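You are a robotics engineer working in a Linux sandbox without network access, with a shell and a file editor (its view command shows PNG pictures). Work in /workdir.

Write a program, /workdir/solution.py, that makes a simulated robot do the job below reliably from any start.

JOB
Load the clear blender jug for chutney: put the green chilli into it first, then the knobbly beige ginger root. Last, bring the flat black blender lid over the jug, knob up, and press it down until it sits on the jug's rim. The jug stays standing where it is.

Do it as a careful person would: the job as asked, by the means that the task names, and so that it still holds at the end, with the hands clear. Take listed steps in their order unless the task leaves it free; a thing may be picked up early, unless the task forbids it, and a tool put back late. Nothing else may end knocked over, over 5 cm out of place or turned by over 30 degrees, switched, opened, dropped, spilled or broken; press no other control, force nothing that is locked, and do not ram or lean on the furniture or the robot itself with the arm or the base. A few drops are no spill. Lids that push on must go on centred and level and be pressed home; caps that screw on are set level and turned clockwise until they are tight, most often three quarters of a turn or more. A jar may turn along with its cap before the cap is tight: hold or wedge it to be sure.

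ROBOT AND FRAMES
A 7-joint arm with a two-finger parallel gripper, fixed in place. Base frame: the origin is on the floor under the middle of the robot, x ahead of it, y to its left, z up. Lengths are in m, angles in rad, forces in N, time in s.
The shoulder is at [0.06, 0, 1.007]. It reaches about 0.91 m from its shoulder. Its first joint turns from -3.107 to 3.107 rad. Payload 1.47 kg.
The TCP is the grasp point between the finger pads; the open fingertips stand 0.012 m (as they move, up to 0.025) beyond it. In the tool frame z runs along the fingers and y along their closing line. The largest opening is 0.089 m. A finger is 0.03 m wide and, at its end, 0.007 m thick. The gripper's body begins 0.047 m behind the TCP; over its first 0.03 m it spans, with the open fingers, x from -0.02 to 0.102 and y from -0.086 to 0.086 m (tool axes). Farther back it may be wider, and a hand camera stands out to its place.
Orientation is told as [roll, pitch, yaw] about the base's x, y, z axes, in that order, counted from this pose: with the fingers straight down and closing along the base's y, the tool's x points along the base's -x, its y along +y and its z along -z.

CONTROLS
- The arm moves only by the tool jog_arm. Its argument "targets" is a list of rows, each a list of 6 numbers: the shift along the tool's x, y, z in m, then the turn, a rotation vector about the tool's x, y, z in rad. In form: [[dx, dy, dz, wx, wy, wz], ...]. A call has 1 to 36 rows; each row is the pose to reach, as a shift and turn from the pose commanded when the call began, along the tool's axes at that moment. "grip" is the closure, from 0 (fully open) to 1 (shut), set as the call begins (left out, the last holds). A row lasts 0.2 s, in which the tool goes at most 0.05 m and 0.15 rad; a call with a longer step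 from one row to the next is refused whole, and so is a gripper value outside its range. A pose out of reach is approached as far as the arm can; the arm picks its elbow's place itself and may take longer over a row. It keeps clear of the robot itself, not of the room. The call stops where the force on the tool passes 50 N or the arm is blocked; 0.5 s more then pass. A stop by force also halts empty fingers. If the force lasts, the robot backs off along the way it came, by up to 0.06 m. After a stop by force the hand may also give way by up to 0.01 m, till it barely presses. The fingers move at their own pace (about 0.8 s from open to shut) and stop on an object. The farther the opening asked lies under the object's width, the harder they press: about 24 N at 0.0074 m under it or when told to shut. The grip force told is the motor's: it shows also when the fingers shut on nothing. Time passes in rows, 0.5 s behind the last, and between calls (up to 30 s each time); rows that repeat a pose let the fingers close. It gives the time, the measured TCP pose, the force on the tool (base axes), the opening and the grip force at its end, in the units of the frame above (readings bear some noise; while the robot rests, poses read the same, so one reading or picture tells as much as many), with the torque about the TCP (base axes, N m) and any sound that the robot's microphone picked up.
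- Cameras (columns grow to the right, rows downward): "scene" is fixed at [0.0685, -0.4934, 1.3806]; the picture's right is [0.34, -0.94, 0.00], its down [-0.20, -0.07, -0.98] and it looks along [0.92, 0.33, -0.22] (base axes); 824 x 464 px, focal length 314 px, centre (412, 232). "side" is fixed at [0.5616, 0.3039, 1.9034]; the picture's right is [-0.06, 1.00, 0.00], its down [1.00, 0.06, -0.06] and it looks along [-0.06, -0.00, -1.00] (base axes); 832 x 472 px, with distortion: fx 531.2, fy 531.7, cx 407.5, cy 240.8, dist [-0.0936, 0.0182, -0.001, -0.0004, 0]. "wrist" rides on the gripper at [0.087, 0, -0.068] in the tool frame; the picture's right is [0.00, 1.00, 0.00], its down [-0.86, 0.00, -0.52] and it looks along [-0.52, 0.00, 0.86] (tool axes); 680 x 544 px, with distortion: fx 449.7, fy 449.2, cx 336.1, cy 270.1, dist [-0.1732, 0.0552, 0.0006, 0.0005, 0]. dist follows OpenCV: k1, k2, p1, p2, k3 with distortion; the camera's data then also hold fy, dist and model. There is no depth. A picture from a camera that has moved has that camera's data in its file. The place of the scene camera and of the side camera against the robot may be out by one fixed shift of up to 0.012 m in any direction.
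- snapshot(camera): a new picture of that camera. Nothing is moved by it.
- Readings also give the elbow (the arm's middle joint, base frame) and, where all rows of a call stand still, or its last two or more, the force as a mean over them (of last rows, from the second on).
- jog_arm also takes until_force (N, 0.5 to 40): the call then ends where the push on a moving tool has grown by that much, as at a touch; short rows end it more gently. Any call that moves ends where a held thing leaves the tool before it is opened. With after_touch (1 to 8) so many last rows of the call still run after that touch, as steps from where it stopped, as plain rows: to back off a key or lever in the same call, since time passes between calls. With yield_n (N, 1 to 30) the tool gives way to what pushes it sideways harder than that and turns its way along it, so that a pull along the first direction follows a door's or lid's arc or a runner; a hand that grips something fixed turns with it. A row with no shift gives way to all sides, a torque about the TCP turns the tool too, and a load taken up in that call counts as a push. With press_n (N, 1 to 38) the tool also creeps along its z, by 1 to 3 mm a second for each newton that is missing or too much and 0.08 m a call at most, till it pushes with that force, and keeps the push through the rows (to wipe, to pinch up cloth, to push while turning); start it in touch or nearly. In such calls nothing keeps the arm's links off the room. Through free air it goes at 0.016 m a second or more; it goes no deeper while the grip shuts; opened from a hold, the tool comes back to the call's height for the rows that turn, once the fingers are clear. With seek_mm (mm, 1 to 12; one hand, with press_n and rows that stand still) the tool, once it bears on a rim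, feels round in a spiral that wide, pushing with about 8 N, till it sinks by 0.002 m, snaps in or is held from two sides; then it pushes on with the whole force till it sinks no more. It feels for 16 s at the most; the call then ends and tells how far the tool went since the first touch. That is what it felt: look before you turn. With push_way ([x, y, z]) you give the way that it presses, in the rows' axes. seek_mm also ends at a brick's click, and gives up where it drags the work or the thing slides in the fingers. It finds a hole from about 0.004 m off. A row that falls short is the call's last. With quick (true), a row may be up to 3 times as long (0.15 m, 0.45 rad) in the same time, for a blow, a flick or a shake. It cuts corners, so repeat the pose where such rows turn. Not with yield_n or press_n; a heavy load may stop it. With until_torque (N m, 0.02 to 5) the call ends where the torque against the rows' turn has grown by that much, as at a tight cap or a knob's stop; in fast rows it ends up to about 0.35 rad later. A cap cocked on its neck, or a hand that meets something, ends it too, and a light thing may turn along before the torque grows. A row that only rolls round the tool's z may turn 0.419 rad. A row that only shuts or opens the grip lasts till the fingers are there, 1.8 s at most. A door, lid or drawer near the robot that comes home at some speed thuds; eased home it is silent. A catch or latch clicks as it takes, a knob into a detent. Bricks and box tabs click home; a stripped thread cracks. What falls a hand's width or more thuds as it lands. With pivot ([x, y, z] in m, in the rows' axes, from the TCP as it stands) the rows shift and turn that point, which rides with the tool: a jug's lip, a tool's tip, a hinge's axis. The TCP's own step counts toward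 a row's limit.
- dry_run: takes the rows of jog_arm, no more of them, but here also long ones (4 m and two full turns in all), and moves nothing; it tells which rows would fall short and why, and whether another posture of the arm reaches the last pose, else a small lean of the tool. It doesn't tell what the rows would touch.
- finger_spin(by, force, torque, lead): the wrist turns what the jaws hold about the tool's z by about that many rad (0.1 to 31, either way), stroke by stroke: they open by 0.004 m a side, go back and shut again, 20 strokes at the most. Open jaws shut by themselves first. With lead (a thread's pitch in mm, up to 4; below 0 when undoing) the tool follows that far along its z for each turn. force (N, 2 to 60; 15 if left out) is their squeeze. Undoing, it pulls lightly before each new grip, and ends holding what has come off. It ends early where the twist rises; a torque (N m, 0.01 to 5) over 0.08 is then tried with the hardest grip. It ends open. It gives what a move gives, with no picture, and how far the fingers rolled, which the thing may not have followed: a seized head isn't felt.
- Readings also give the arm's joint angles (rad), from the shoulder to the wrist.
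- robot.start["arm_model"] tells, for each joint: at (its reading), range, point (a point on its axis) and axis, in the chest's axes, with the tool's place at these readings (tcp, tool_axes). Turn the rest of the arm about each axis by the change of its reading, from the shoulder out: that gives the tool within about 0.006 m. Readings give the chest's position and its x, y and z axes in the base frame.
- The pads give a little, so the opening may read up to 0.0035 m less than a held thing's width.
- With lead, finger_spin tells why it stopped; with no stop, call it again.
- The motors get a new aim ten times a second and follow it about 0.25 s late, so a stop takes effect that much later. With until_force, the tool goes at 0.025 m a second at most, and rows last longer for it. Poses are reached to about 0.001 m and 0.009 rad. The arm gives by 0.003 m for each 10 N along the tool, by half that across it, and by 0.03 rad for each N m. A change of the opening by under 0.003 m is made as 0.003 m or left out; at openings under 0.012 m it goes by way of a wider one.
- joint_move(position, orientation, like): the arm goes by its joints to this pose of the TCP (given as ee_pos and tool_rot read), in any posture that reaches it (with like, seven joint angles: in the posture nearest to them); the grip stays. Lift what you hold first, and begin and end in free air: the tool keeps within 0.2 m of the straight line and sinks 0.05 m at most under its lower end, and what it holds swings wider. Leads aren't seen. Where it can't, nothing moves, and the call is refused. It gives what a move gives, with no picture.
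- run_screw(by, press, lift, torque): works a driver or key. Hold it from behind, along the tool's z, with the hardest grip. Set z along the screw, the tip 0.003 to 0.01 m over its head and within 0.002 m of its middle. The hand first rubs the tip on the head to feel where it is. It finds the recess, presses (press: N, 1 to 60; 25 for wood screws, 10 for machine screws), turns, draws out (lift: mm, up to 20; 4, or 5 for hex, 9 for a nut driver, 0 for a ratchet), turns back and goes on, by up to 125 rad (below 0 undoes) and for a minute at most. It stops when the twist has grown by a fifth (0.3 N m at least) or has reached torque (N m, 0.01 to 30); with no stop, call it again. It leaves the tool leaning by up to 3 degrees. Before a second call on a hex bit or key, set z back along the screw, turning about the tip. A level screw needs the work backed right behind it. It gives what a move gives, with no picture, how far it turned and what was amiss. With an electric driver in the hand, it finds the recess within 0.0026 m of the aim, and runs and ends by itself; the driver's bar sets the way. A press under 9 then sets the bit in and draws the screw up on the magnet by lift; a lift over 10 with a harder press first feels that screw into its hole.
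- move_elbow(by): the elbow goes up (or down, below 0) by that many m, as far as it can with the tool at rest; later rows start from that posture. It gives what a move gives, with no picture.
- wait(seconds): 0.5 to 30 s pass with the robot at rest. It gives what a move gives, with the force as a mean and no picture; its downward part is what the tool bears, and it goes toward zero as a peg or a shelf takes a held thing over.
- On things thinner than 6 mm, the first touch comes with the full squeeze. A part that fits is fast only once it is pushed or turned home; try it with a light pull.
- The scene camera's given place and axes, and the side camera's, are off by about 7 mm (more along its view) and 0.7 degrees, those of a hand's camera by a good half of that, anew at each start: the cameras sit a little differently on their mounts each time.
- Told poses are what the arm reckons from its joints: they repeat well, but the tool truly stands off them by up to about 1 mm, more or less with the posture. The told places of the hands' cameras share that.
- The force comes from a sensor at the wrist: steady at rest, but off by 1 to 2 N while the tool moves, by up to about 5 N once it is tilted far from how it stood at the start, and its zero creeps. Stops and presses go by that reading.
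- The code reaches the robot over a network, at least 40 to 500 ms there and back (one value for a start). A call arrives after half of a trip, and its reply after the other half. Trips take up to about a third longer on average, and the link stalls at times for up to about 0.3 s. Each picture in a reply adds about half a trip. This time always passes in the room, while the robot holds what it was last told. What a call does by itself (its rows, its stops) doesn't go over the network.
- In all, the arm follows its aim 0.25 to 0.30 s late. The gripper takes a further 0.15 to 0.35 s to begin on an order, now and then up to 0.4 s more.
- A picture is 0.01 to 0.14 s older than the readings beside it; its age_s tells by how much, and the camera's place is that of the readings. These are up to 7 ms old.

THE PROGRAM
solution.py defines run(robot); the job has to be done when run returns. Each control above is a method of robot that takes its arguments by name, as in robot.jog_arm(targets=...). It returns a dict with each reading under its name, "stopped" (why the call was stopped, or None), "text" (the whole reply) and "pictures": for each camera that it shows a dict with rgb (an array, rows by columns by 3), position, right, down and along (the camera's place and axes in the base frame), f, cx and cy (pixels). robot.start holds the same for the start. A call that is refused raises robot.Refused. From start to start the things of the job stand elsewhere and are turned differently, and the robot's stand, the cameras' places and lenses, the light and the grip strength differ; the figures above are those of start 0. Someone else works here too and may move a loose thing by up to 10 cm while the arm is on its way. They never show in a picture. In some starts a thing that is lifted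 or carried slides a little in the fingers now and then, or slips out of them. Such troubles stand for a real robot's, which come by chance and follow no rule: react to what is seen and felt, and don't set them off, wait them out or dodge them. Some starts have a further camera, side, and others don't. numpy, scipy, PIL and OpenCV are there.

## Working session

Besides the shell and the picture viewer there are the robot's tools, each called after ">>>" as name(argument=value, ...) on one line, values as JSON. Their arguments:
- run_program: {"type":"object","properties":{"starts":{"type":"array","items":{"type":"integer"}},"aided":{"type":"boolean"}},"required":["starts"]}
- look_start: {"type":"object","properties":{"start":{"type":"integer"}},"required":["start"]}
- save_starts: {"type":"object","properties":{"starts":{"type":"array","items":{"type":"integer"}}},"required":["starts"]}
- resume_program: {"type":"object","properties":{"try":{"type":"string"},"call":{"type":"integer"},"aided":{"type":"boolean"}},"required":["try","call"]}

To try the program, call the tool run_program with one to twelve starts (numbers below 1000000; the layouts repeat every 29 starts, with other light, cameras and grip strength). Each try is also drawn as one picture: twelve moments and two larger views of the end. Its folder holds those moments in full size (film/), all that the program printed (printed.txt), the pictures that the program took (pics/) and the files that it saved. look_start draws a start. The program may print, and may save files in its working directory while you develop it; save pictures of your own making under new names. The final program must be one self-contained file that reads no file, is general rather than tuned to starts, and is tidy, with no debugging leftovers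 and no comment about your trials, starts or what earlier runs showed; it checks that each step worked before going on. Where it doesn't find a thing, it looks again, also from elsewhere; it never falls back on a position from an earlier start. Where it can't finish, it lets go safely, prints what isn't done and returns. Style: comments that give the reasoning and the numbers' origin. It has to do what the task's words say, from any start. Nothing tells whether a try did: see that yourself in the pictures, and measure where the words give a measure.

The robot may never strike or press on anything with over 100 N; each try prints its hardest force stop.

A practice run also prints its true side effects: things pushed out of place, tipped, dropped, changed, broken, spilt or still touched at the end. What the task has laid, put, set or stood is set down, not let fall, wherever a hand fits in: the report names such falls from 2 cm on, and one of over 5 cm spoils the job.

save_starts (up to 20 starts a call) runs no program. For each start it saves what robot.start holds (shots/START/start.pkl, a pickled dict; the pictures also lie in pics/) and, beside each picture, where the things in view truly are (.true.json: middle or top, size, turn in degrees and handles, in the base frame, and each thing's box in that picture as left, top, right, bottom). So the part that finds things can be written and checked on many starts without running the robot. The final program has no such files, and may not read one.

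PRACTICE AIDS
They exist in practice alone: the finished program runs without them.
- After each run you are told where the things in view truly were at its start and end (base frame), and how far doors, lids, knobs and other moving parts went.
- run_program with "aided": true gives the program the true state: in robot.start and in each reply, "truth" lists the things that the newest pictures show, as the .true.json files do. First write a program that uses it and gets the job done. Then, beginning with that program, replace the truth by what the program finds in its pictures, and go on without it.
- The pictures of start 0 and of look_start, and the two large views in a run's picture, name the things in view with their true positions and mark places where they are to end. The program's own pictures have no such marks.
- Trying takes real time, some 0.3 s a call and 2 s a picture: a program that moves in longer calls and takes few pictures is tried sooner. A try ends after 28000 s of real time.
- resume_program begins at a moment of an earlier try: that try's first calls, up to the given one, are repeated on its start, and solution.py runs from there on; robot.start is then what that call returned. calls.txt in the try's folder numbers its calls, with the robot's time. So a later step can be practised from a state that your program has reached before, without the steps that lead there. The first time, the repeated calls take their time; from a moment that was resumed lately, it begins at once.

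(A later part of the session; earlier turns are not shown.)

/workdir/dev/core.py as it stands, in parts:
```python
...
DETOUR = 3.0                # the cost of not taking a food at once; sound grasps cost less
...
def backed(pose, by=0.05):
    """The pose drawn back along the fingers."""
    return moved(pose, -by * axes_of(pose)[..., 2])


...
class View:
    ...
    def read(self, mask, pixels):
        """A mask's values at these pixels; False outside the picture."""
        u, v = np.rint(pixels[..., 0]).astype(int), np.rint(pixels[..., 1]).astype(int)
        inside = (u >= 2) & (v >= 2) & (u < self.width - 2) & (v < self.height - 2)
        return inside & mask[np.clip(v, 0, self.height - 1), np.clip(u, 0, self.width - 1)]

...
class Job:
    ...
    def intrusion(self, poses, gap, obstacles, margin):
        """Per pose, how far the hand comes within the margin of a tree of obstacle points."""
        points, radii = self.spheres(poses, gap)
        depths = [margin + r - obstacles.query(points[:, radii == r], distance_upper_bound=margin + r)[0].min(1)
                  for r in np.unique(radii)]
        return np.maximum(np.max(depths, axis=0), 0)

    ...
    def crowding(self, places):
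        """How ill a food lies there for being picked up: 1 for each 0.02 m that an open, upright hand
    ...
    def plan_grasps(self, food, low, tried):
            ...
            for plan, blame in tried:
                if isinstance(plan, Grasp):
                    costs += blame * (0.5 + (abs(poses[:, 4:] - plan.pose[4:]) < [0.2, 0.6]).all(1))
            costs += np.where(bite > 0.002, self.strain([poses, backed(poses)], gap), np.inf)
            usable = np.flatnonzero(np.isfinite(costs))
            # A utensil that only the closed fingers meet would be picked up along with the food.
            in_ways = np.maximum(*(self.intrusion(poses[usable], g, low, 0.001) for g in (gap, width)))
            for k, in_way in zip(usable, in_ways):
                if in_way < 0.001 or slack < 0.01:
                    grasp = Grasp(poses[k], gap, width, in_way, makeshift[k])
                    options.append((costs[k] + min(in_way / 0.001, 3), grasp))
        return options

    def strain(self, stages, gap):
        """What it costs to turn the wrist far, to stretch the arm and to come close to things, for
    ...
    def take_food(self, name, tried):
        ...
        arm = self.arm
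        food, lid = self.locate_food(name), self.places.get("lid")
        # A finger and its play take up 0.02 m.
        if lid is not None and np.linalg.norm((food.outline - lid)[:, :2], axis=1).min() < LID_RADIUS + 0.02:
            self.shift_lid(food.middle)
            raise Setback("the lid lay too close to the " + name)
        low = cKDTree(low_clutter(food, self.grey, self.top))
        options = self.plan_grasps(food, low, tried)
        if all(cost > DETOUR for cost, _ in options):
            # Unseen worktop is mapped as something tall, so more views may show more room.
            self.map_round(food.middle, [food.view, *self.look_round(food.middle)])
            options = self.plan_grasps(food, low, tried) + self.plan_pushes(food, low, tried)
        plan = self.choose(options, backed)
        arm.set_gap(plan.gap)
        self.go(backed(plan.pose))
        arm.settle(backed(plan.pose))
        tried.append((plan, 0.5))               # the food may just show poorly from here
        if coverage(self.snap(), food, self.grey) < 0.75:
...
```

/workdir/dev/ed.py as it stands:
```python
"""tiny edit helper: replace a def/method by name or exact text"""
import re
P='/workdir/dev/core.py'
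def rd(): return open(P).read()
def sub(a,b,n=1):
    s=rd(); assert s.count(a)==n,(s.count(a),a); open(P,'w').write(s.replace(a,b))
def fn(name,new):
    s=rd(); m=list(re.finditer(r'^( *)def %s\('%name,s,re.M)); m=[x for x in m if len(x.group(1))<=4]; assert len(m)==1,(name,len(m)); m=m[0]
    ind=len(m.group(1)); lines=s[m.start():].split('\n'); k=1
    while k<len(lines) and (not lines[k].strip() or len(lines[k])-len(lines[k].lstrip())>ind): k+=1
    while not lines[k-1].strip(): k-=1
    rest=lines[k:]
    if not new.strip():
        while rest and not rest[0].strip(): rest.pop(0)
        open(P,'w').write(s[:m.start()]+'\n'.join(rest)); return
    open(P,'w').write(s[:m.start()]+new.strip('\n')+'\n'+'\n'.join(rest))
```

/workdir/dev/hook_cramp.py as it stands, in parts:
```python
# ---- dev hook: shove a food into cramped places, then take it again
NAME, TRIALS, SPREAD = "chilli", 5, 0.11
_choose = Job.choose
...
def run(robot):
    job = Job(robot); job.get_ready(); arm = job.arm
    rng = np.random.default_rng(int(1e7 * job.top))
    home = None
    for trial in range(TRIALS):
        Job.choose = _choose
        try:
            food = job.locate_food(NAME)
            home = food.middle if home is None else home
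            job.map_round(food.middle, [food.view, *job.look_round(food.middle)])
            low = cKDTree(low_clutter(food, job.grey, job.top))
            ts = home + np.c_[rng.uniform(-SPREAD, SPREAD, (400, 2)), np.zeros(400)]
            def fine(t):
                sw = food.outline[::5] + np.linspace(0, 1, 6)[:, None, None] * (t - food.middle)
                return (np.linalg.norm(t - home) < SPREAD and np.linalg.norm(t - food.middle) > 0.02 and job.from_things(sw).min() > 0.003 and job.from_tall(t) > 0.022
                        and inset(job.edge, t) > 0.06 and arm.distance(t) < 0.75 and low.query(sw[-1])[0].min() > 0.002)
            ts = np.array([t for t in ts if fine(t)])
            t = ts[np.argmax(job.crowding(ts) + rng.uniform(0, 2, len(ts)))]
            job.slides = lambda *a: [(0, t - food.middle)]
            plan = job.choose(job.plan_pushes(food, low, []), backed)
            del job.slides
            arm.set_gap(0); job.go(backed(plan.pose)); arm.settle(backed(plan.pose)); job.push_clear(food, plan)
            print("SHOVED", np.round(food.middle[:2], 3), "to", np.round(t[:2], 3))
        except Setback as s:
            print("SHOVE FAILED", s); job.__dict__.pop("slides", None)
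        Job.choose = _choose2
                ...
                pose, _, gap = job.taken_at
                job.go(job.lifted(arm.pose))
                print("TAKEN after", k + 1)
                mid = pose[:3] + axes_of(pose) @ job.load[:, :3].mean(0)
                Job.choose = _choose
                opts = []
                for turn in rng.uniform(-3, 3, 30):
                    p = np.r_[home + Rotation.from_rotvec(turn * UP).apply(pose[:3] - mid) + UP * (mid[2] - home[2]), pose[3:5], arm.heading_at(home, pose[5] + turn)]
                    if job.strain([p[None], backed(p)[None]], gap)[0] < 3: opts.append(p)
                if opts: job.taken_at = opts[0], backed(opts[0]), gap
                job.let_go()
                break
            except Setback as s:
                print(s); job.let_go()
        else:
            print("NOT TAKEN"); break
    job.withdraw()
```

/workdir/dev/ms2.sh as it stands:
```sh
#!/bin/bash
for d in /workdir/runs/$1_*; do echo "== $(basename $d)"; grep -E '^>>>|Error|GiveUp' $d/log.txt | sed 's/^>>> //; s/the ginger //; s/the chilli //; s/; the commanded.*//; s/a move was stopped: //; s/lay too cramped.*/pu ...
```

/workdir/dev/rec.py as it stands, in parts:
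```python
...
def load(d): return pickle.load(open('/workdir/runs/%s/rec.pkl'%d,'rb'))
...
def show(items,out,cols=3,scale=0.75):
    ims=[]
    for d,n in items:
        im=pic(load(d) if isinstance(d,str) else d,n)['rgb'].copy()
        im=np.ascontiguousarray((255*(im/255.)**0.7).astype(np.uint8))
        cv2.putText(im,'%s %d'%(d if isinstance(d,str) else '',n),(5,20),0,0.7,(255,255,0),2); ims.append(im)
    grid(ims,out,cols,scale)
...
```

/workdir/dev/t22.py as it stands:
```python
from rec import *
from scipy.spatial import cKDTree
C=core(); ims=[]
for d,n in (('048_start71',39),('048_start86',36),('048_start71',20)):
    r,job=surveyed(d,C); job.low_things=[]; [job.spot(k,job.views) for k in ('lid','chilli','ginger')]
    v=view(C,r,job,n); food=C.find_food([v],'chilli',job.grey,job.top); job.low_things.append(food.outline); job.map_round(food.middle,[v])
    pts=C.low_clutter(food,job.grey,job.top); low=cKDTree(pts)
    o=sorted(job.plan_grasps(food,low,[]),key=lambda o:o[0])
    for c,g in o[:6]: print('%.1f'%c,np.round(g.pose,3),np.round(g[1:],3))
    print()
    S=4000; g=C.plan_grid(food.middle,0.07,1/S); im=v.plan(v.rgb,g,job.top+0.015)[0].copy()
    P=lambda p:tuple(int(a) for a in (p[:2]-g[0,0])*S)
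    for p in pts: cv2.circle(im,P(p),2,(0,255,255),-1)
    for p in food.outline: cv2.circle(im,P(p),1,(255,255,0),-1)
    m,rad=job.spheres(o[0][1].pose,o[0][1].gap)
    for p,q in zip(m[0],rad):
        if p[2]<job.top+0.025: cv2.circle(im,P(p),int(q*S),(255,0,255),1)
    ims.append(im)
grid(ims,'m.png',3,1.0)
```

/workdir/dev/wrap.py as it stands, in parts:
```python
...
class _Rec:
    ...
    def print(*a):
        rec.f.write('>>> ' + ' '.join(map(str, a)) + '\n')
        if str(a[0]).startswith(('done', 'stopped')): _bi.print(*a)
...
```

View /workdir/v/m.png

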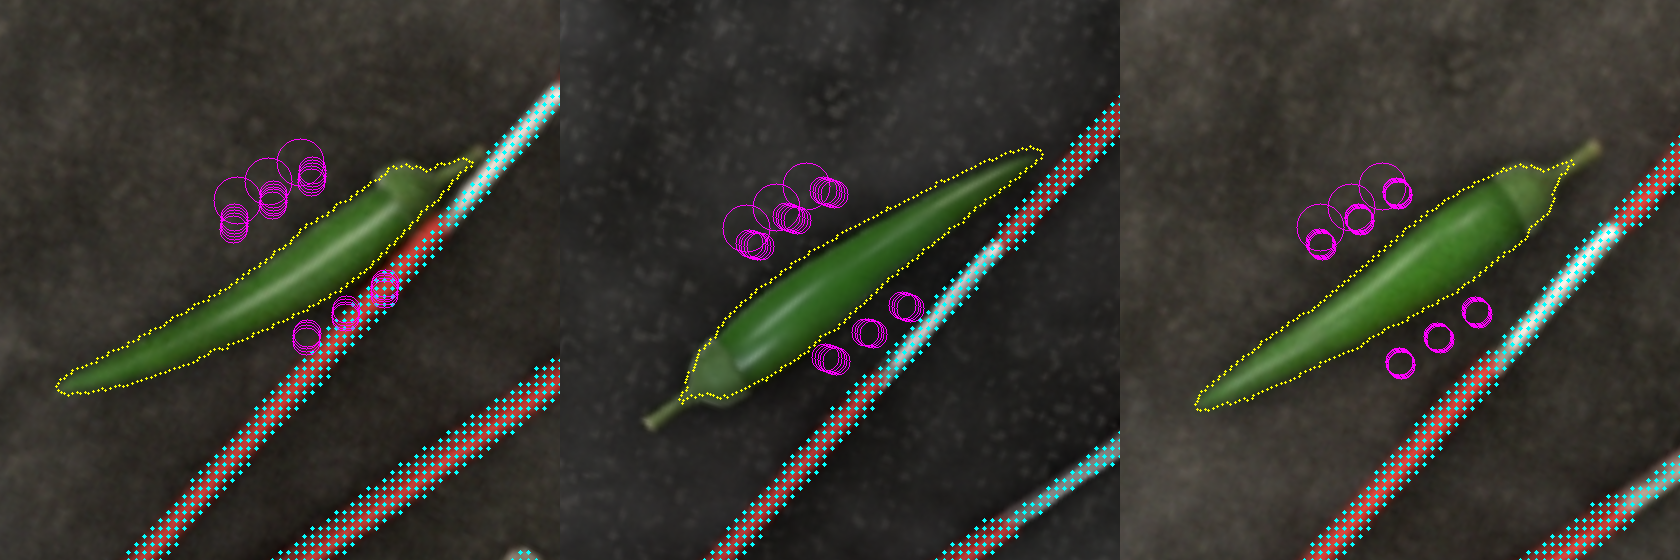

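```bash
cd /workdir/dev && cat > e9.py <<'E'
from ed import *
sub('''                if in_way < 0.001 or slack < 0.01:
''','''                # A raised finger would pass over the utensil that it is to nudge aside.
                if in_way < 0.001 or slack < 0.01 and abs(poses[k, 3]) < 0.05:
''')
sub("        if all(cost > DETOUR for cost, _ in options):\n","        if all(cost > DETOUR or grasp.makeshift for cost, grasp in options):\n")
E
python e9.py; python t22.py | head -14
python - <<'E'
s=open('hook_cramp.py').read()
s=s.replace('NAME, TRIALS, SPREAD = "chilli", 5, 0.11','NAME, TRIALS, SPREAD, UT = "chilli", 5, 0.11, True')
s=s.replace("t = ts[np.argmax(job.crowding(ts) + rng.uniform(0, 2, len(ts)))]",
"t = ts[np.argmax((-np.array([np.sort(low.query(food.outline[::5] + t - food.middle)[0])[:8].mean() for t in ts]) / 0.004 if UT else job.crowding(ts)) + rng.uniform(0, 2, len(ts)))]")
s=s.replace("low.query(sw[-1])[0].min() > 0.002","low.query(sw[:-1 if UT else 9])[0].min() > (0.0 if UT else 0.002)").replace("np.linalg.norm(t - food.middle) > 0.02","np.linalg.norm(t - food.middle) > 0.008")
s=s.replace("if job.strain([p[None], backed(p)[None]], gap)[0] < 3: opts.append(p)",
"if job.strain([p[None], backed(p)[None]], gap)[0] < 3 and job.intrusion(p[None], gap, low, 0.003)[0] == 0: opts.append(p)")
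s=s.replace("home = food.middle if home is None else home","home = food.middle + (np.array([-0.03, -0.03, 0]) if UT else 0) if home is None else home")
open('hook_cramp.py','w').write(s)
E
cd .. && cat dev/core.py dev/hook_cramp.py dev/wrap.py > solution.py
```

```text
13.1 [ 0.732  0.29   0.829  0.     0.15  -0.143] [0.027 0.019 0.006 1.   ]

3.9 [ 0.755  0.161  0.832 -0.2    0.15  -0.619] [0.028 0.02  0.001 1.   ]
4.1 [ 0.745  0.169  0.83  -0.2    0.    -0.619] [0.028 0.02  0.    1.   ]
4.5 [ 0.748  0.166  0.832 -0.2    0.15  -0.619] [0.028 0.02  0.    1.   ]
4.7 [ 0.741  0.171  0.832 -0.2   -0.15  -0.619] [0.028 0.02  0.    1.   ]
4.8 [ 0.758  0.165  0.828  0.     0.15  -0.619] [0.028 0.02  0.007 0.   ]
5.4 [ 0.738  0.173  0.83  -0.2    0.    -0.619] [0.028 0.02  0.    1.   ]

1.9 [ 0.709  0.274  0.828 -0.1    0.    -0.59 ] [0.029 0.021 0.    1.   ]
2.3 [ 0.703  0.279  0.828 -0.1    0.    -0.59 ] [0.028 0.02  0.    1.   ]
2.5 [ 0.692  0.286  0.83  -0.1   -0.15  -0.59 ] [0.036 0.016 0.    1.   ]
2.9 [ 0.713  0.271  0.83  -0.1    0.15  -0.59 ] [0.029 0.021 0.    1.   ]
2.9 [ 0.708  0.272  0.83  -0.2    0.    -0.59 ] [0.029 0.021 0.    1.   ]
```

>>> run_program(starts=[71,86], aided=true)

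```text
start 71: the program ran to its end; ended at 512 s after 269 calls; force stops 0; side effects: none; picture: runs/049_start71/film.png
truly, at the start (base frame, m): chilli middle [0.711, 0.275, 0.81], turned -33.0 degrees; blender jug middle [0.555, 0.379, 0.903], turned -45.0 degrees; ginger root middle [0.224, 0.663, 0.814], turned 170.0 degrees; blender lid middle [0.68, 0.089, 0.819], turned 68.0 degrees
truly, at the end (base frame, m): chilli middle [0.685, 0.245, 0.809], turned -34.0 degrees; blender jug middle [0.555, 0.379, 0.903], turned -45.0 degrees; ginger root middle [0.224, 0.663, 0.814], turned 170.0 degrees; blender lid middle [0.665, 0.161, 0.819], turned 73.0 degrees; tongs middle [0.735, 0.347, 0.815], turned -42.0 degrees; lid middle [0.873, 0.501, 0.94], turned -27.0 degrees; oil spoon middle [0.718, 0.435, 0.807], turned 127.0 degrees; wooden spatula middle [0.799, 0.525, 0.869], turned -133.0 degrees; steel pan lid middle [0.976, 0.128, 0.832], turned -45.0 degrees; oil jar middle [0.873, 0.501, 0.874], turned -27.0 degrees; spice rack middle [1.005, 0.45, 0.951], turned -45.0 degrees; lid middle [0.954, 0.512, 0.913], turned -45.0 degrees; steel oil bowl middle [0.78, 0.546, 0.831], turned -45.0 degrees; salt jar middle [0.954, 0.512, 0.86], turned -45.0 degrees; spice rack drawer middle [0.994, 0.46, 0.824], slid to 0.0 (shut 0.0, open 0.07)
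truly, parts that move: right burner knob turns from 0 (shut) to 170 (open) degrees: 0 at the start, 0 to 0 on the way, 0 at the end; top right drawers drawer slides from 0 (shut) to 475 (open) mm: 0 at the start, 0 to 0 on the way, 0 at the end; spice rack drawer slides from 0 (shut) to 70 (open) mm: 0 at the start, 0 to 0 on the way, 0 at the end

start 86: the program ran to its end; ended at 546 s after 319 calls; force stops 0; side effects: none; picture: runs/049_start86/film.png
truly, at the start (base frame, m): chilli middle [0.762, 0.163, 0.81], turned 145.0 degrees; blender jug middle [0.59, 0.272, 0.903], turned -45.0 degrees; ginger root middle [0.368, 0.464, 0.814], turned 115.0 degrees; blender lid middle [0.735, -0.033, 0.819], turned 5.0 degrees
truly, at the end (base frame, m): chilli middle [0.738, 0.138, 0.809], turned -54.0 degrees; blender jug middle [0.59, 0.272, 0.903], turned -45.0 degrees; ginger root middle [0.368, 0.464, 0.814], turned 115.0 degrees; blender lid middle [0.734, 0.025, 0.819], turned 3.0 degrees; tongs middle [0.779, 0.254, 0.815], turned -37.0 degrees; oil spoon middle [0.753, 0.329, 0.807], turned 127.0 degrees; lid middle [0.908, 0.395, 0.94], turned -27.0 degrees; wooden spatula middle [0.835, 0.419, 0.869], turned -133.0 degrees; oil jar middle [0.908, 0.395, 0.874], turned -27.0 degrees; steel oil bowl middle [0.816, 0.44, 0.831], turned -45.0 degrees; steel pan lid middle [1.011, 0.022, 0.832], turned -45.0 degrees; right burner knob middle [0.61, 0.505, 0.881], turned to 0.0 degrees (shut 0.0, open 170.0); spice rack middle [1.04, 0.344, 0.951], turned -45.0 degrees; lid middle [0.989, 0.406, 0.913], turned -45.0 degrees
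truly, parts that move: right burner knob turns from 0 (shut) to 170 (open) degrees: 0 at the start, 0 to 0 on the way, 0 at the end; middle burner knob turns from 0 (shut) to 170 (open) degrees: 0 at the start, 0 to 0 on the way, 0 at the end; spice rack drawer slides from 0 (shut) to 70 (open) mm: 0 at the start, 0 to 0 on the way, 0 at the end; top right drawers drawer slides from 0 (shut) to 475 (open) mm: 0 at the start, 0 to 0 on the way, 0 at the end; right pot cupboard door turns from 0 (shut) to 108 (open) degrees: 0 at the start, 0 to 0 on the way, 0 at the end; second right drawers drawer slides from 0 (shut) to 475 (open) mm: 0 at the start, 0 to 0 on the way, 0 at the end
```

```bash
cd /workdir && dev/ms2.sh 049
```

```text
== 049_start71

SHOVED [0.71  0.276] to [0.697 0.35 ]
PLAN [0.711 0.276] dj 0.213 dt 0.152 cr 0.0 Grasp 1.9/99.0 [-0.1   0.   -0.59] [0.029, 0.021, 0.0, 0.0] | TAKEN after 1
SHOVED [0.686 0.246] to [0.741 0.315]
PLAN [0.686 0.246] dj 0.213 dt 0.082 cr 1.4 Grasp 0.4/99.0 [ 0.    0.   -0.68] [0.039, 0.019, 0.0, 0.0] | the fingers didn't come down on both sides of the chilli
PLAN [0.686 0.246] dj 0.213 dt 0.172 cr 0.0 Grasp 2.8/99.0 [-0.1  -0.3  -0.67] [0.039, 0.019, 0.0, 0.0] | the fingers didn't come down on both sides of the chilli
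PLAN [0.686 0.246] dj 0.213 dt 0.169 cr 0.0 Grasp 4.2/99.0 [ 0.    0.   -0.67] [0.039, 0.019, 0.0, 0.0] | the fingers didn't come down on both sides of the chilli
PLAN [0.686 0.246] dj 0.213 dt 0.169 cr 0.0 Grasp 5.5/99.0 [0.1  0.15 2.47] [0.041, 0.021, 0.0, 0.0] | the fingers didn't come down on both sides of the chilli
PLAN [0.685 0.246] dj 0.213 dt 0.115 cr 0.0 Grasp 6.4/99.0 [ 0.    0.3  -0.66] [0.04, 0.02, 0.0, 0.0] | the fingers didn't come down on both sides of the chilli
PLAN [0.685 0.246] dj 0.213 dt 0.169 cr 0.0 Grasp 8.6/99.0 [0.2  0.45 2.49] [0.038, 0.018, 0.0, 0.0] | the fingers didn't come down on both sides of the chilli
PLAN [0.685 0.246] dj 0.212 dt 0.115 cr 0.0 Grasp 10.0/99.0 [-0.1  -0.3  -0.64] [0.038, 0.018, 0.0, 0.0] | the fingers didn't come down on both sides of the chilli
PLAN [0.686 0.246] dj 0.213 dt 0.171 cr 0.0 Grasp 11.2/99.0 [ 0.    0.   -0.64] [0.039, 0.019, 0.0, 0.0] | the fingers didn't come down on both sides of the chilli
PLAN [0.686 0.246] dj 0.213 dt 0.173 cr 0.0 Grasp 12.4/99.0 [0.1  0.15 2.5 ] [0.043, 0.023, 0.0, 0.0] | the fingers didn't come down on both sides of the chilli
PLAN [0.686 0.246] dj 0.213 dt 0.115 cr 0.0 Grasp 13.3/99.0 [ 0.    0.3  -0.64] [0.04, 0.02, 0.0, 0.0] | the fingers didn't come down on both sides of the chilli
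PLAN [0.686 0.246] dj 0.213 dt 0.115 cr 0.0 Grasp 15.0/99.0 [ 0.2  -0.45  2.51] [0.04, 0.02, 0.0, 0.0] | the fingers didn't come down on both sides of the chilli
PLAN [0.686 0.246] dj 0.213 dt 0.115 cr 0.0 Grasp 16.1/99.0 [ 0.1  -0.15  2.54] [0.039, 0.019, 0.0, 0.0] | the fingers didn't come down on both sides of the chilli | NOT TAKEN

== 049_start86

SHOVED [0.761 0.163] to [0.785 0.19 ]
PLAN [0.769 0.177] dj 0.226 dt 0.139 cr 0.0 Grasp 5.2/99.0 [ 0.    0.15 -0.64] [0.023, 0.015, 0.006, 0.0] | the fingers didn't come down on both sides of the chilli
PLAN [0.769 0.178] dj 0.225 dt 0.133 cr 0.0 Grasp 8.0/99.0 [ 0.    0.15 -0.64] [0.024, 0.016, 0.006, 0.0] | the fingers didn't come down on both sides of the chilli
PLAN [0.768 0.177] dj 0.225 dt 0.138 cr 0.0 Grasp 9.2/99.0 [ 0.   -0.15  2.51] [0.022, 0.014, 0.007, 0.0] | the fingers didn't come down on both sides of the chilli | there is no clear way f
PLAN [0.768 0.178] dj 0.225 dt 0.140 cr 0.0 Grasp 7.7/99.0 [-0.2  -0.15 -0.74] [0.024, 0.016, 0.0, 0.0] | the fingers didn't come down on both sides of the chilli
PLAN [0.768 0.178] dj 0.224 dt 0.136 cr 0.0 Grasp 9.2/99.0 [0.2  0.15 2.4 ] [0.024, 0.016, 0.0, 0.0] | stopped in row 2: the held thing left the tool
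PLAN [0.767 0.177] dj 0.224 dt 0.139 cr 0.0 Grasp 9.4/99.0 [0.2  0.15 2.36] [0.025, 0.017, 0.0, 0.0] | TAKEN after 7
SHOVED [0.725 0.135] to [0.769 0.23 ]
PLAN [0.725 0.135] dj 0.217 dt 0.094 cr 0.8 Grasp 0.2/99.0 [ 0.    0.   -0.42] [0.037, 0.017, 0.0, 0.0] | TAKEN after 1
SHOVED [0.712 0.141] to [0.749 0.231]
PLAN [0.712 0.141] dj 0.204 dt 0.108 cr 0.1 Grasp 0.3/99.0 [0.   0.   0.93] [0.037, 0.017, 0.0, 0.0] | TAKEN after 1
SHOVED [0.728 0.133] to [0.732 0.205]
PLAN [0.727 0.133] dj 0.220 dt 0.133 cr 0.0 Grasp 0.1/99.0 [0.   0.15 0.21] [0.036, 0.016, 0.0, 0.0] | TAKEN after 1
SHOVED [0.739 0.133] to [0.751 0.229]
PLAN [0.739 0.133] dj 0.228 dt 0.125 cr 0.0 Grasp 0.2/99.0 [ 0.    0.   -0.84] [0.039, 0.019, 0.0, 0.0] | TAKEN after 1
```

```bash
cd /workdir && for s in 71 86; do echo == $s; awk '/snap/{match($0,/lid\[[^]]*\]/); l=substr($0,RSTART,RLENGTH); if(l!=p && l!=""){print prev2; print prev; print $0; p=l}} {prev2=prev; prev=$0}' runs/049_start$s/log.txt | cut -c1-190 | head -14; done; sed -n '/^5[0-9] /p;/^6[0-9] /p' runs/049_start71/log.txt | cut -c1-170; cd dev;  python - <<'E'
from rec import *
r=load('049_start71'); k=[i+1 for i,l in enumerate(r['log']) if l[0]=='snapshot' and i>17]; print(k)
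a=[(r,n) for n in (k[11],k[15],k[16])]
r=load('049_start86'); k=[i+1 for i,l in enumerate(r['log']) if l[0]=='snapshot' and i>17]; print(k)
show(a+[(r,n) for n in (k[4],k[8],k[9])],'m.png',3,0.8)
E
```

```text
== 71
1 jog_ {'targets': 1,'grip': 0.0} 0.9 [0.3176,0.1763,1.2261] [0.002,0.002,0.003] F[0.1,0.0,-0.1] gap 0.0889 q[1.0,-0.4,-0.3,1.7,-0.1,1.9,-2.4]   
2 join  4.5 [0.0217,0.4791,1.2271] [0.005,0.621,-1.487] F[0.6,-0.4,0.0] gap 0.0889 q[1.6,-0.4,0.0,1.9,0.0,1.0,-0.0]   
3 snap   chi[0.711,0.275,0.81]/-33.0/0 jug[0.555,0.379,0.903]/-45.0/0 gin[0.224,0.663,0.814]/170.0/0 lid[0.68,0.089,0.819]/68.0/0
32 jog_ {'targets': 7} 67.8 [0.669,0.2581,1.0993] [-0.003,0.485,-2.745] F[0.0,0.4,0.5] gap 0.0 q[0.5,0.3,-0.1,1.5,0.0,0.9,-0.0]   
33 jog_ {'targets': 1,'grip': 0.0} 69.9 [0.6691,0.2581,1.099] [-0.003,0.485,-2.745] F[0.1,0.1,0.2] gap 0.0889 q[0.5,0.3,-0.1,1.5,0.0,0.9,-0.0]   
34 snap   chi[0.711,0.275,0.81]/-33.0/0 jug[0.555,0.379,0.903]/-45.0/0 gin[0.224,0.663,0.814]/170.0/0 lid[0.661,0.161,0.819]/72.0/0
58 jog_ {'targets': 17} 116.5 [0.6323,0.2243,1.0995] [0.002,0.487,-2.768] F[0.1,-0.3,0.6] gap 0.0283 q[0.6,0.1,-0.2,1.7,0.0,0.8,-0.0]   
59 jog_ {'targets': 1,'grip': 0.0} 118.3 [0.6324,0.2244,1.0995] [0.002,0.487,-2.77] F[0.0,-0.5,0.6] gap 0.0889 q[0.6,0.1,-0.2,1.7,0.0,0.8,-0.0]   
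60 snap   chi[0.685,0.245,0.809]/-39.0/136 jug[0.555,0.379,0.903]/-45.0/0 gin[0.224,0.663,0.814]/170.0/0 lid[0.66,0.159,0.819]/73.0/0
101 jog_ {'targets': 17} 196.9 [0.6435,0.229,1.0996] [-0.002,0.483,-2.772] F[0.2,-0.3,-0.4] gap 0.0388 q[0.6,0.1,-0.3,1.7,0.1,0.8,-0.0]   
102 jog_ {'targets': 1,'grip': 0.0} 199.2 [0.6435,0.2292,1.0994] [-0.002,0.483,-2.772] F[0.3,-0.3,-0.1] gap 0.0889 q[0.6,0.1,-0.3,1.7,0.1,0.8,-0.0]   
103 snap   chi[0.685,0.245,0.809]/-38.0/136 jug[0.555,0.379,0.903]/-45.0/0 gin[0.224,0.663,0.814]/170.0/0 lid[0.66,0.16,0.819]/73.0/0
152 jog_ {'targets': 11} 288.5 [0.6437,0.2297,1.1002] [-0.005,0.484,-2.761] F[0.2,0.0,0.4] gap 0.0399 q[0.4,0.1,-0.0,1.7,0.0,0.8,-0.0]   
153 jog_ {'targets': 1,'grip': 0.0} 290.4 [0.6438,0.2297,1.0992] [-0.005,0.484,-2.761] F[0.0,-0.2,0.0] gap 0.0889 q[0.4,0.1,-0.0,1.7,0.0,0.8,-0.0]   
== 86
1 jog_ {'targets': 1,'grip': 0.0} 0.8 [0.3037,0.1033,1.3217] [-0.003,0.0,0.0] F[0.1,-0.1,0.0] gap 0.0887 q[1.3,-0.4,-0.5,1.2,-0.2,2.2,-2.4]   
2 join  4.3 [0.0222,0.4782,1.227] [0.0,0.616,-1.493] F[0.9,-0.9,0.2] gap 0.0887 q[1.6,-0.4,0.0,1.9,0.0,1.0,-0.0]   
3 snap   chi[0.762,0.163,0.81]/145.0/0 jug[0.59,0.272,0.903]/-45.0/0 gin[0.368,0.464,0.814]/115.0/0 lid[0.735,-0.033,0.819]/5.0/0
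34 jog_ {'targets': 7} 65.1 [0.7342,0.1701,1.0992] [0.002,0.482,-2.897] F[0.1,0.2,-0.3] gap 0.0 q[0.3,0.4,-0.1,1.3,0.0,0.9,-0.0]   
35 jog_ {'targets': 1,'grip': 0.0} 66.9 [0.7343,0.17,1.0989] [0.002,0.482,-2.899] F[0.0,-0.1,0.0] gap 0.0883 q[0.3,0.4,-0.1,1.3,0.0,0.9,-0.0]   
36 snap   chi[0.771,0.174,0.807]/136.0/82 jug[0.59,0.272,0.903]/-45.0/0 gin[0.368,0.464,0.814]/115.0/0 lid[0.733,0.033,0.819]/4.0/0
190 jog_ {'targets': 10} 320.2 [0.6812,0.1262,1.0994] [0.002,0.482,-2.939] F[0.0,0.0,0.2] gap 0.0 q[0.3,0.2,-0.1,1.6,0.0,0.9,-0.0]   
191 jog_ {'targets': 1,'grip': 0.0} 322.0 [0.6807,0.1263,1.0989] [0.002,0.482,-2.939] F[-0.3,-0.1,0.3] gap 0.0887 q[0.3,0.2,-0.1,1.6,0.0,0.9,-0.0]   
192 snap   chi[0.728,0.132,0.807]/154.0/82 jug[0.59,0.272,0.903]/-45.0/0 gin[0.368,0.464,0.814]/115.0/0 lid[0.733,0.034,0.819]/4.0/0
196 snap   chi[0.728,0.132,0.807]/154.0/82 jug[0.59,0.272,0.903]/-45.0/0 gin[0.368,0.464,0.814]/115.0/0 lid[0.733,0.034,0.819]/4.0/0
197 jog_ {'targets': 17,'until_force': 3.5} 332.7 [0.7261,0.1369,0.8262] [0.004,-0.007,2.725] F[-0.1,0.1,0.1] gap 0.0369 q[0.3,0.9,-0.1,1.1,0.1,1.1,0.6]   
198 snap   chi[0.728,0.132,0.807]/154.0/82 jug[0.59,0.272,0.903]/-45.0/0 gin[0.368,0.464,0.814]/115.0/0 lid[0.733,0.033,0.819]/4.0/0
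246 jog_ {'targets': 7} 418.5 [0.684,0.1209,1.0992] [0.0,0.484,-2.953] F[-0.6,0.1,0.3] gap 0.0369 q[0.2,0.2,-0.0,1.6,0.0,0.9,0.0]   
247 jog_ {'targets': 1,'grip': 0.0} 420.1 [0.6835,0.121,1.0998] [0.0,0.484,-2.953] F[-0.2,0.2,0.3] gap 0.0887 q[0.2,0.2,-0.0,1.6,0.0,0.9,0.0]   
50 jog_ {'targets': 3} 97.7 [0.707,0.2689,0.8777] [-0.099,-0.002,2.555] F[0.0,-0.1,0.3] gap 0.0157 q[0.5,0.9,-0.2,1.0,0.2,1.2,0.9]   
51 jog_ {'targets': 9} 100.4 [0.6648,0.2513,1.0759] [-0.099,-0.003,2.555] F[0.2,0.1,0.0] gap 0.0157 q[0.5,0.7,-0.2,0.7,0.2,1.6,0.9]   
52 wait {'seconds': 1.0} 102.2 [0.665,0.2513,1.076] [-0.099,-0.003,2.555] F[0.1,0.0,0.1] gap 0.0157 q[0.5,0.7,-0.2,0.7,0.2,1.6,0.9]   
53 jog_ {'targets': 10} 105.0 [0.6749,0.2432,0.8773] [-0.1,0.005,2.166] F[-0.1,0.0,0.4] gap 0.0157 q[0.6,0.7,-0.3,1.4,0.3,1.0,1.2]   
54 jog_ {'targets': 18,'until_force': 3.5} 107.9 [0.6776,0.2438,0.8519] [-0.098,0.005,2.165] F[0.0,-0.5,0.9] gap 0.0157 q[0.6,0.7,-0.3,1.4,0.3,1.0,1.2] stopped in row 11:
55 jog_ {'targets': 1,'grip': 0.675268120839148} 110.1 [0.6772,0.2436,0.8525] [-0.099,0.007,2.166] F[0.6,0.6,2.5] gap 0.0283 q[0.6,0.7,-0.3,1.4,0.3,1.0,1.2]   
56 jog_ {'targets': 2} 111.3 [0.6748,0.2416,0.8769] [-0.1,0.007,2.175] F[0.0,-0.1,0.0] gap 0.0283 q[0.6,0.7,-0.3,1.4,0.2,1.0,1.2]   
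57 jog_ {'targets': 1,'grip': 0.675268120839148} 112.2 [0.6749,0.2416,0.8767] [-0.098,0.007,2.175] F[0.0,-0.3,0.1] gap 0.0283 q[0.6,0.7,-0.3,1.4,0.2,1.0,1.2]   
58 jog_ {'targets': 17} 116.5 [0.6323,0.2243,1.0995] [0.002,0.487,-2.768] F[0.1,-0.3,0.6] gap 0.0283 q[0.6,0.1,-0.2,1.7,0.0,0.8,-0.0]   
59 jog_ {'targets': 1,'grip': 0.0} 118.3 [0.6324,0.2244,1.0995] [0.002,0.487,-2.77] F[0.0,-0.5,0.6] gap 0.0889 q[0.6,0.1,-0.2,1.7,0.0,0.8,-0.0]   
60 snap   chi[0.685,0.245,0.809]/-39.0/136 jug[0.555,0.379,0.903]/-45.0/0 gin[0.224,0.663,0.814]/170.0/0 lid[0.66,0.159,0.819]/73.0/0
61 jog_ {'targets': 3} 121.1 [0.6444,0.2293,1.1597] [-0.005,0.478,-2.772] F[-0.1,0.0,0.4] gap 0.0889 q[0.5,0.2,-0.2,1.5,0.0,1.0,-0.0]   
62 snap   chi[0.685,0.245,0.809]/-39.0/136 jug[0.555,0.379,0.903]/-45.0/0 gin[0.224,0.663,0.814]/170.0/0 lid[0.66,0.159,0.819]/73.0/0
63 jog_ {'targets': 4} 123.8 [0.5491,0.3002,1.1541] [0.002,0.661,-2.761] F[0.3,-0.3,0.3] gap 0.0889 q[0.7,-0.1,-0.1,1.9,-0.2,0.7,0.3]   
64 snap   chi[0.685,0.245,0.809]/-39.0/136 jug[0.555,0.379,0.903]/-45.0/0 gin[0.224,0.663,0.814]/170.0/0 lid[0.66,0.159,0.819]/73.0/0
65 jog_ {'targets': 7} 127.1 [0.6219,0.1134,1.1522] [0.002,0.661,-2.77] F[0.2,-0.2,0.1] gap 0.0889 q[0.5,-0.1,-0.4,1.9,0.1,0.7,-0.3]   
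66 snap   chi[0.685,0.245,0.809]/-39.0/136 jug[0.555,0.379,0.903]/-45.0/0 gin[0.224,0.663,0.814]/170.0/0 lid[0.66,0.159,0.819]/73.0/0
67 dry_ {'targets': 7} every row is in reach 
68 jog_ {'targets': 1,'grip': 1.0} 131.5 [0.6219,0.1135,1.1522] [0.002,0.661,-2.77] F[0.2,-0.5,0.1] gap 0.0 q[0.5,-0.1,-0.4,1.9,0.1,0.7,-0.3]   
69 jog_ {'targets': 15} 135.3 [0.6537,0.221,0.8749] [-0.201,-0.002,2.718] F[0.1,0.0,0.0] gap 0.0 q[0.5,0.6,-0.3,1.6,0.4,0.9,0.5]   
[20, 22, 24, 26, 34, 36, 38, 40, 44, 46, 60, 62, 64, 66, 74, 80, 86, 88, 90, 92, 97, 103, 105, 107, 110, 115, 121, 123, 125, 127, 131, 137, 139, 141, 143, 148, 154, 156, 158, 160, 165, 171, 173, 175, 178, 182, 188, 190, 192, 194, 198, 204, 206, 208, 210, 214, 220, 222, 224, 226, 230, 236, 238, 240, 242, 246, 253, 255, 257, 259, 263]
[20, 22, 24, 26, 36, 38, 40, 42, 47, 57, 59, 61, 63, 68, 78, 80, 82, 84, 88, 100, 102, 104, 106, 108, 110, 113, 115, 117, 119, 123, 129, 131, 133, 135, 139, 141, 149, 151, 153, 155, 160, 162, 178, 180, 182, 184, 192, 196, 198, 213, 215, 217, 219, 227, 231, 233, 248, 250, 252, 254, 263, 267, 269, 283, 285, 287, 289, 298, 302, 304]
```

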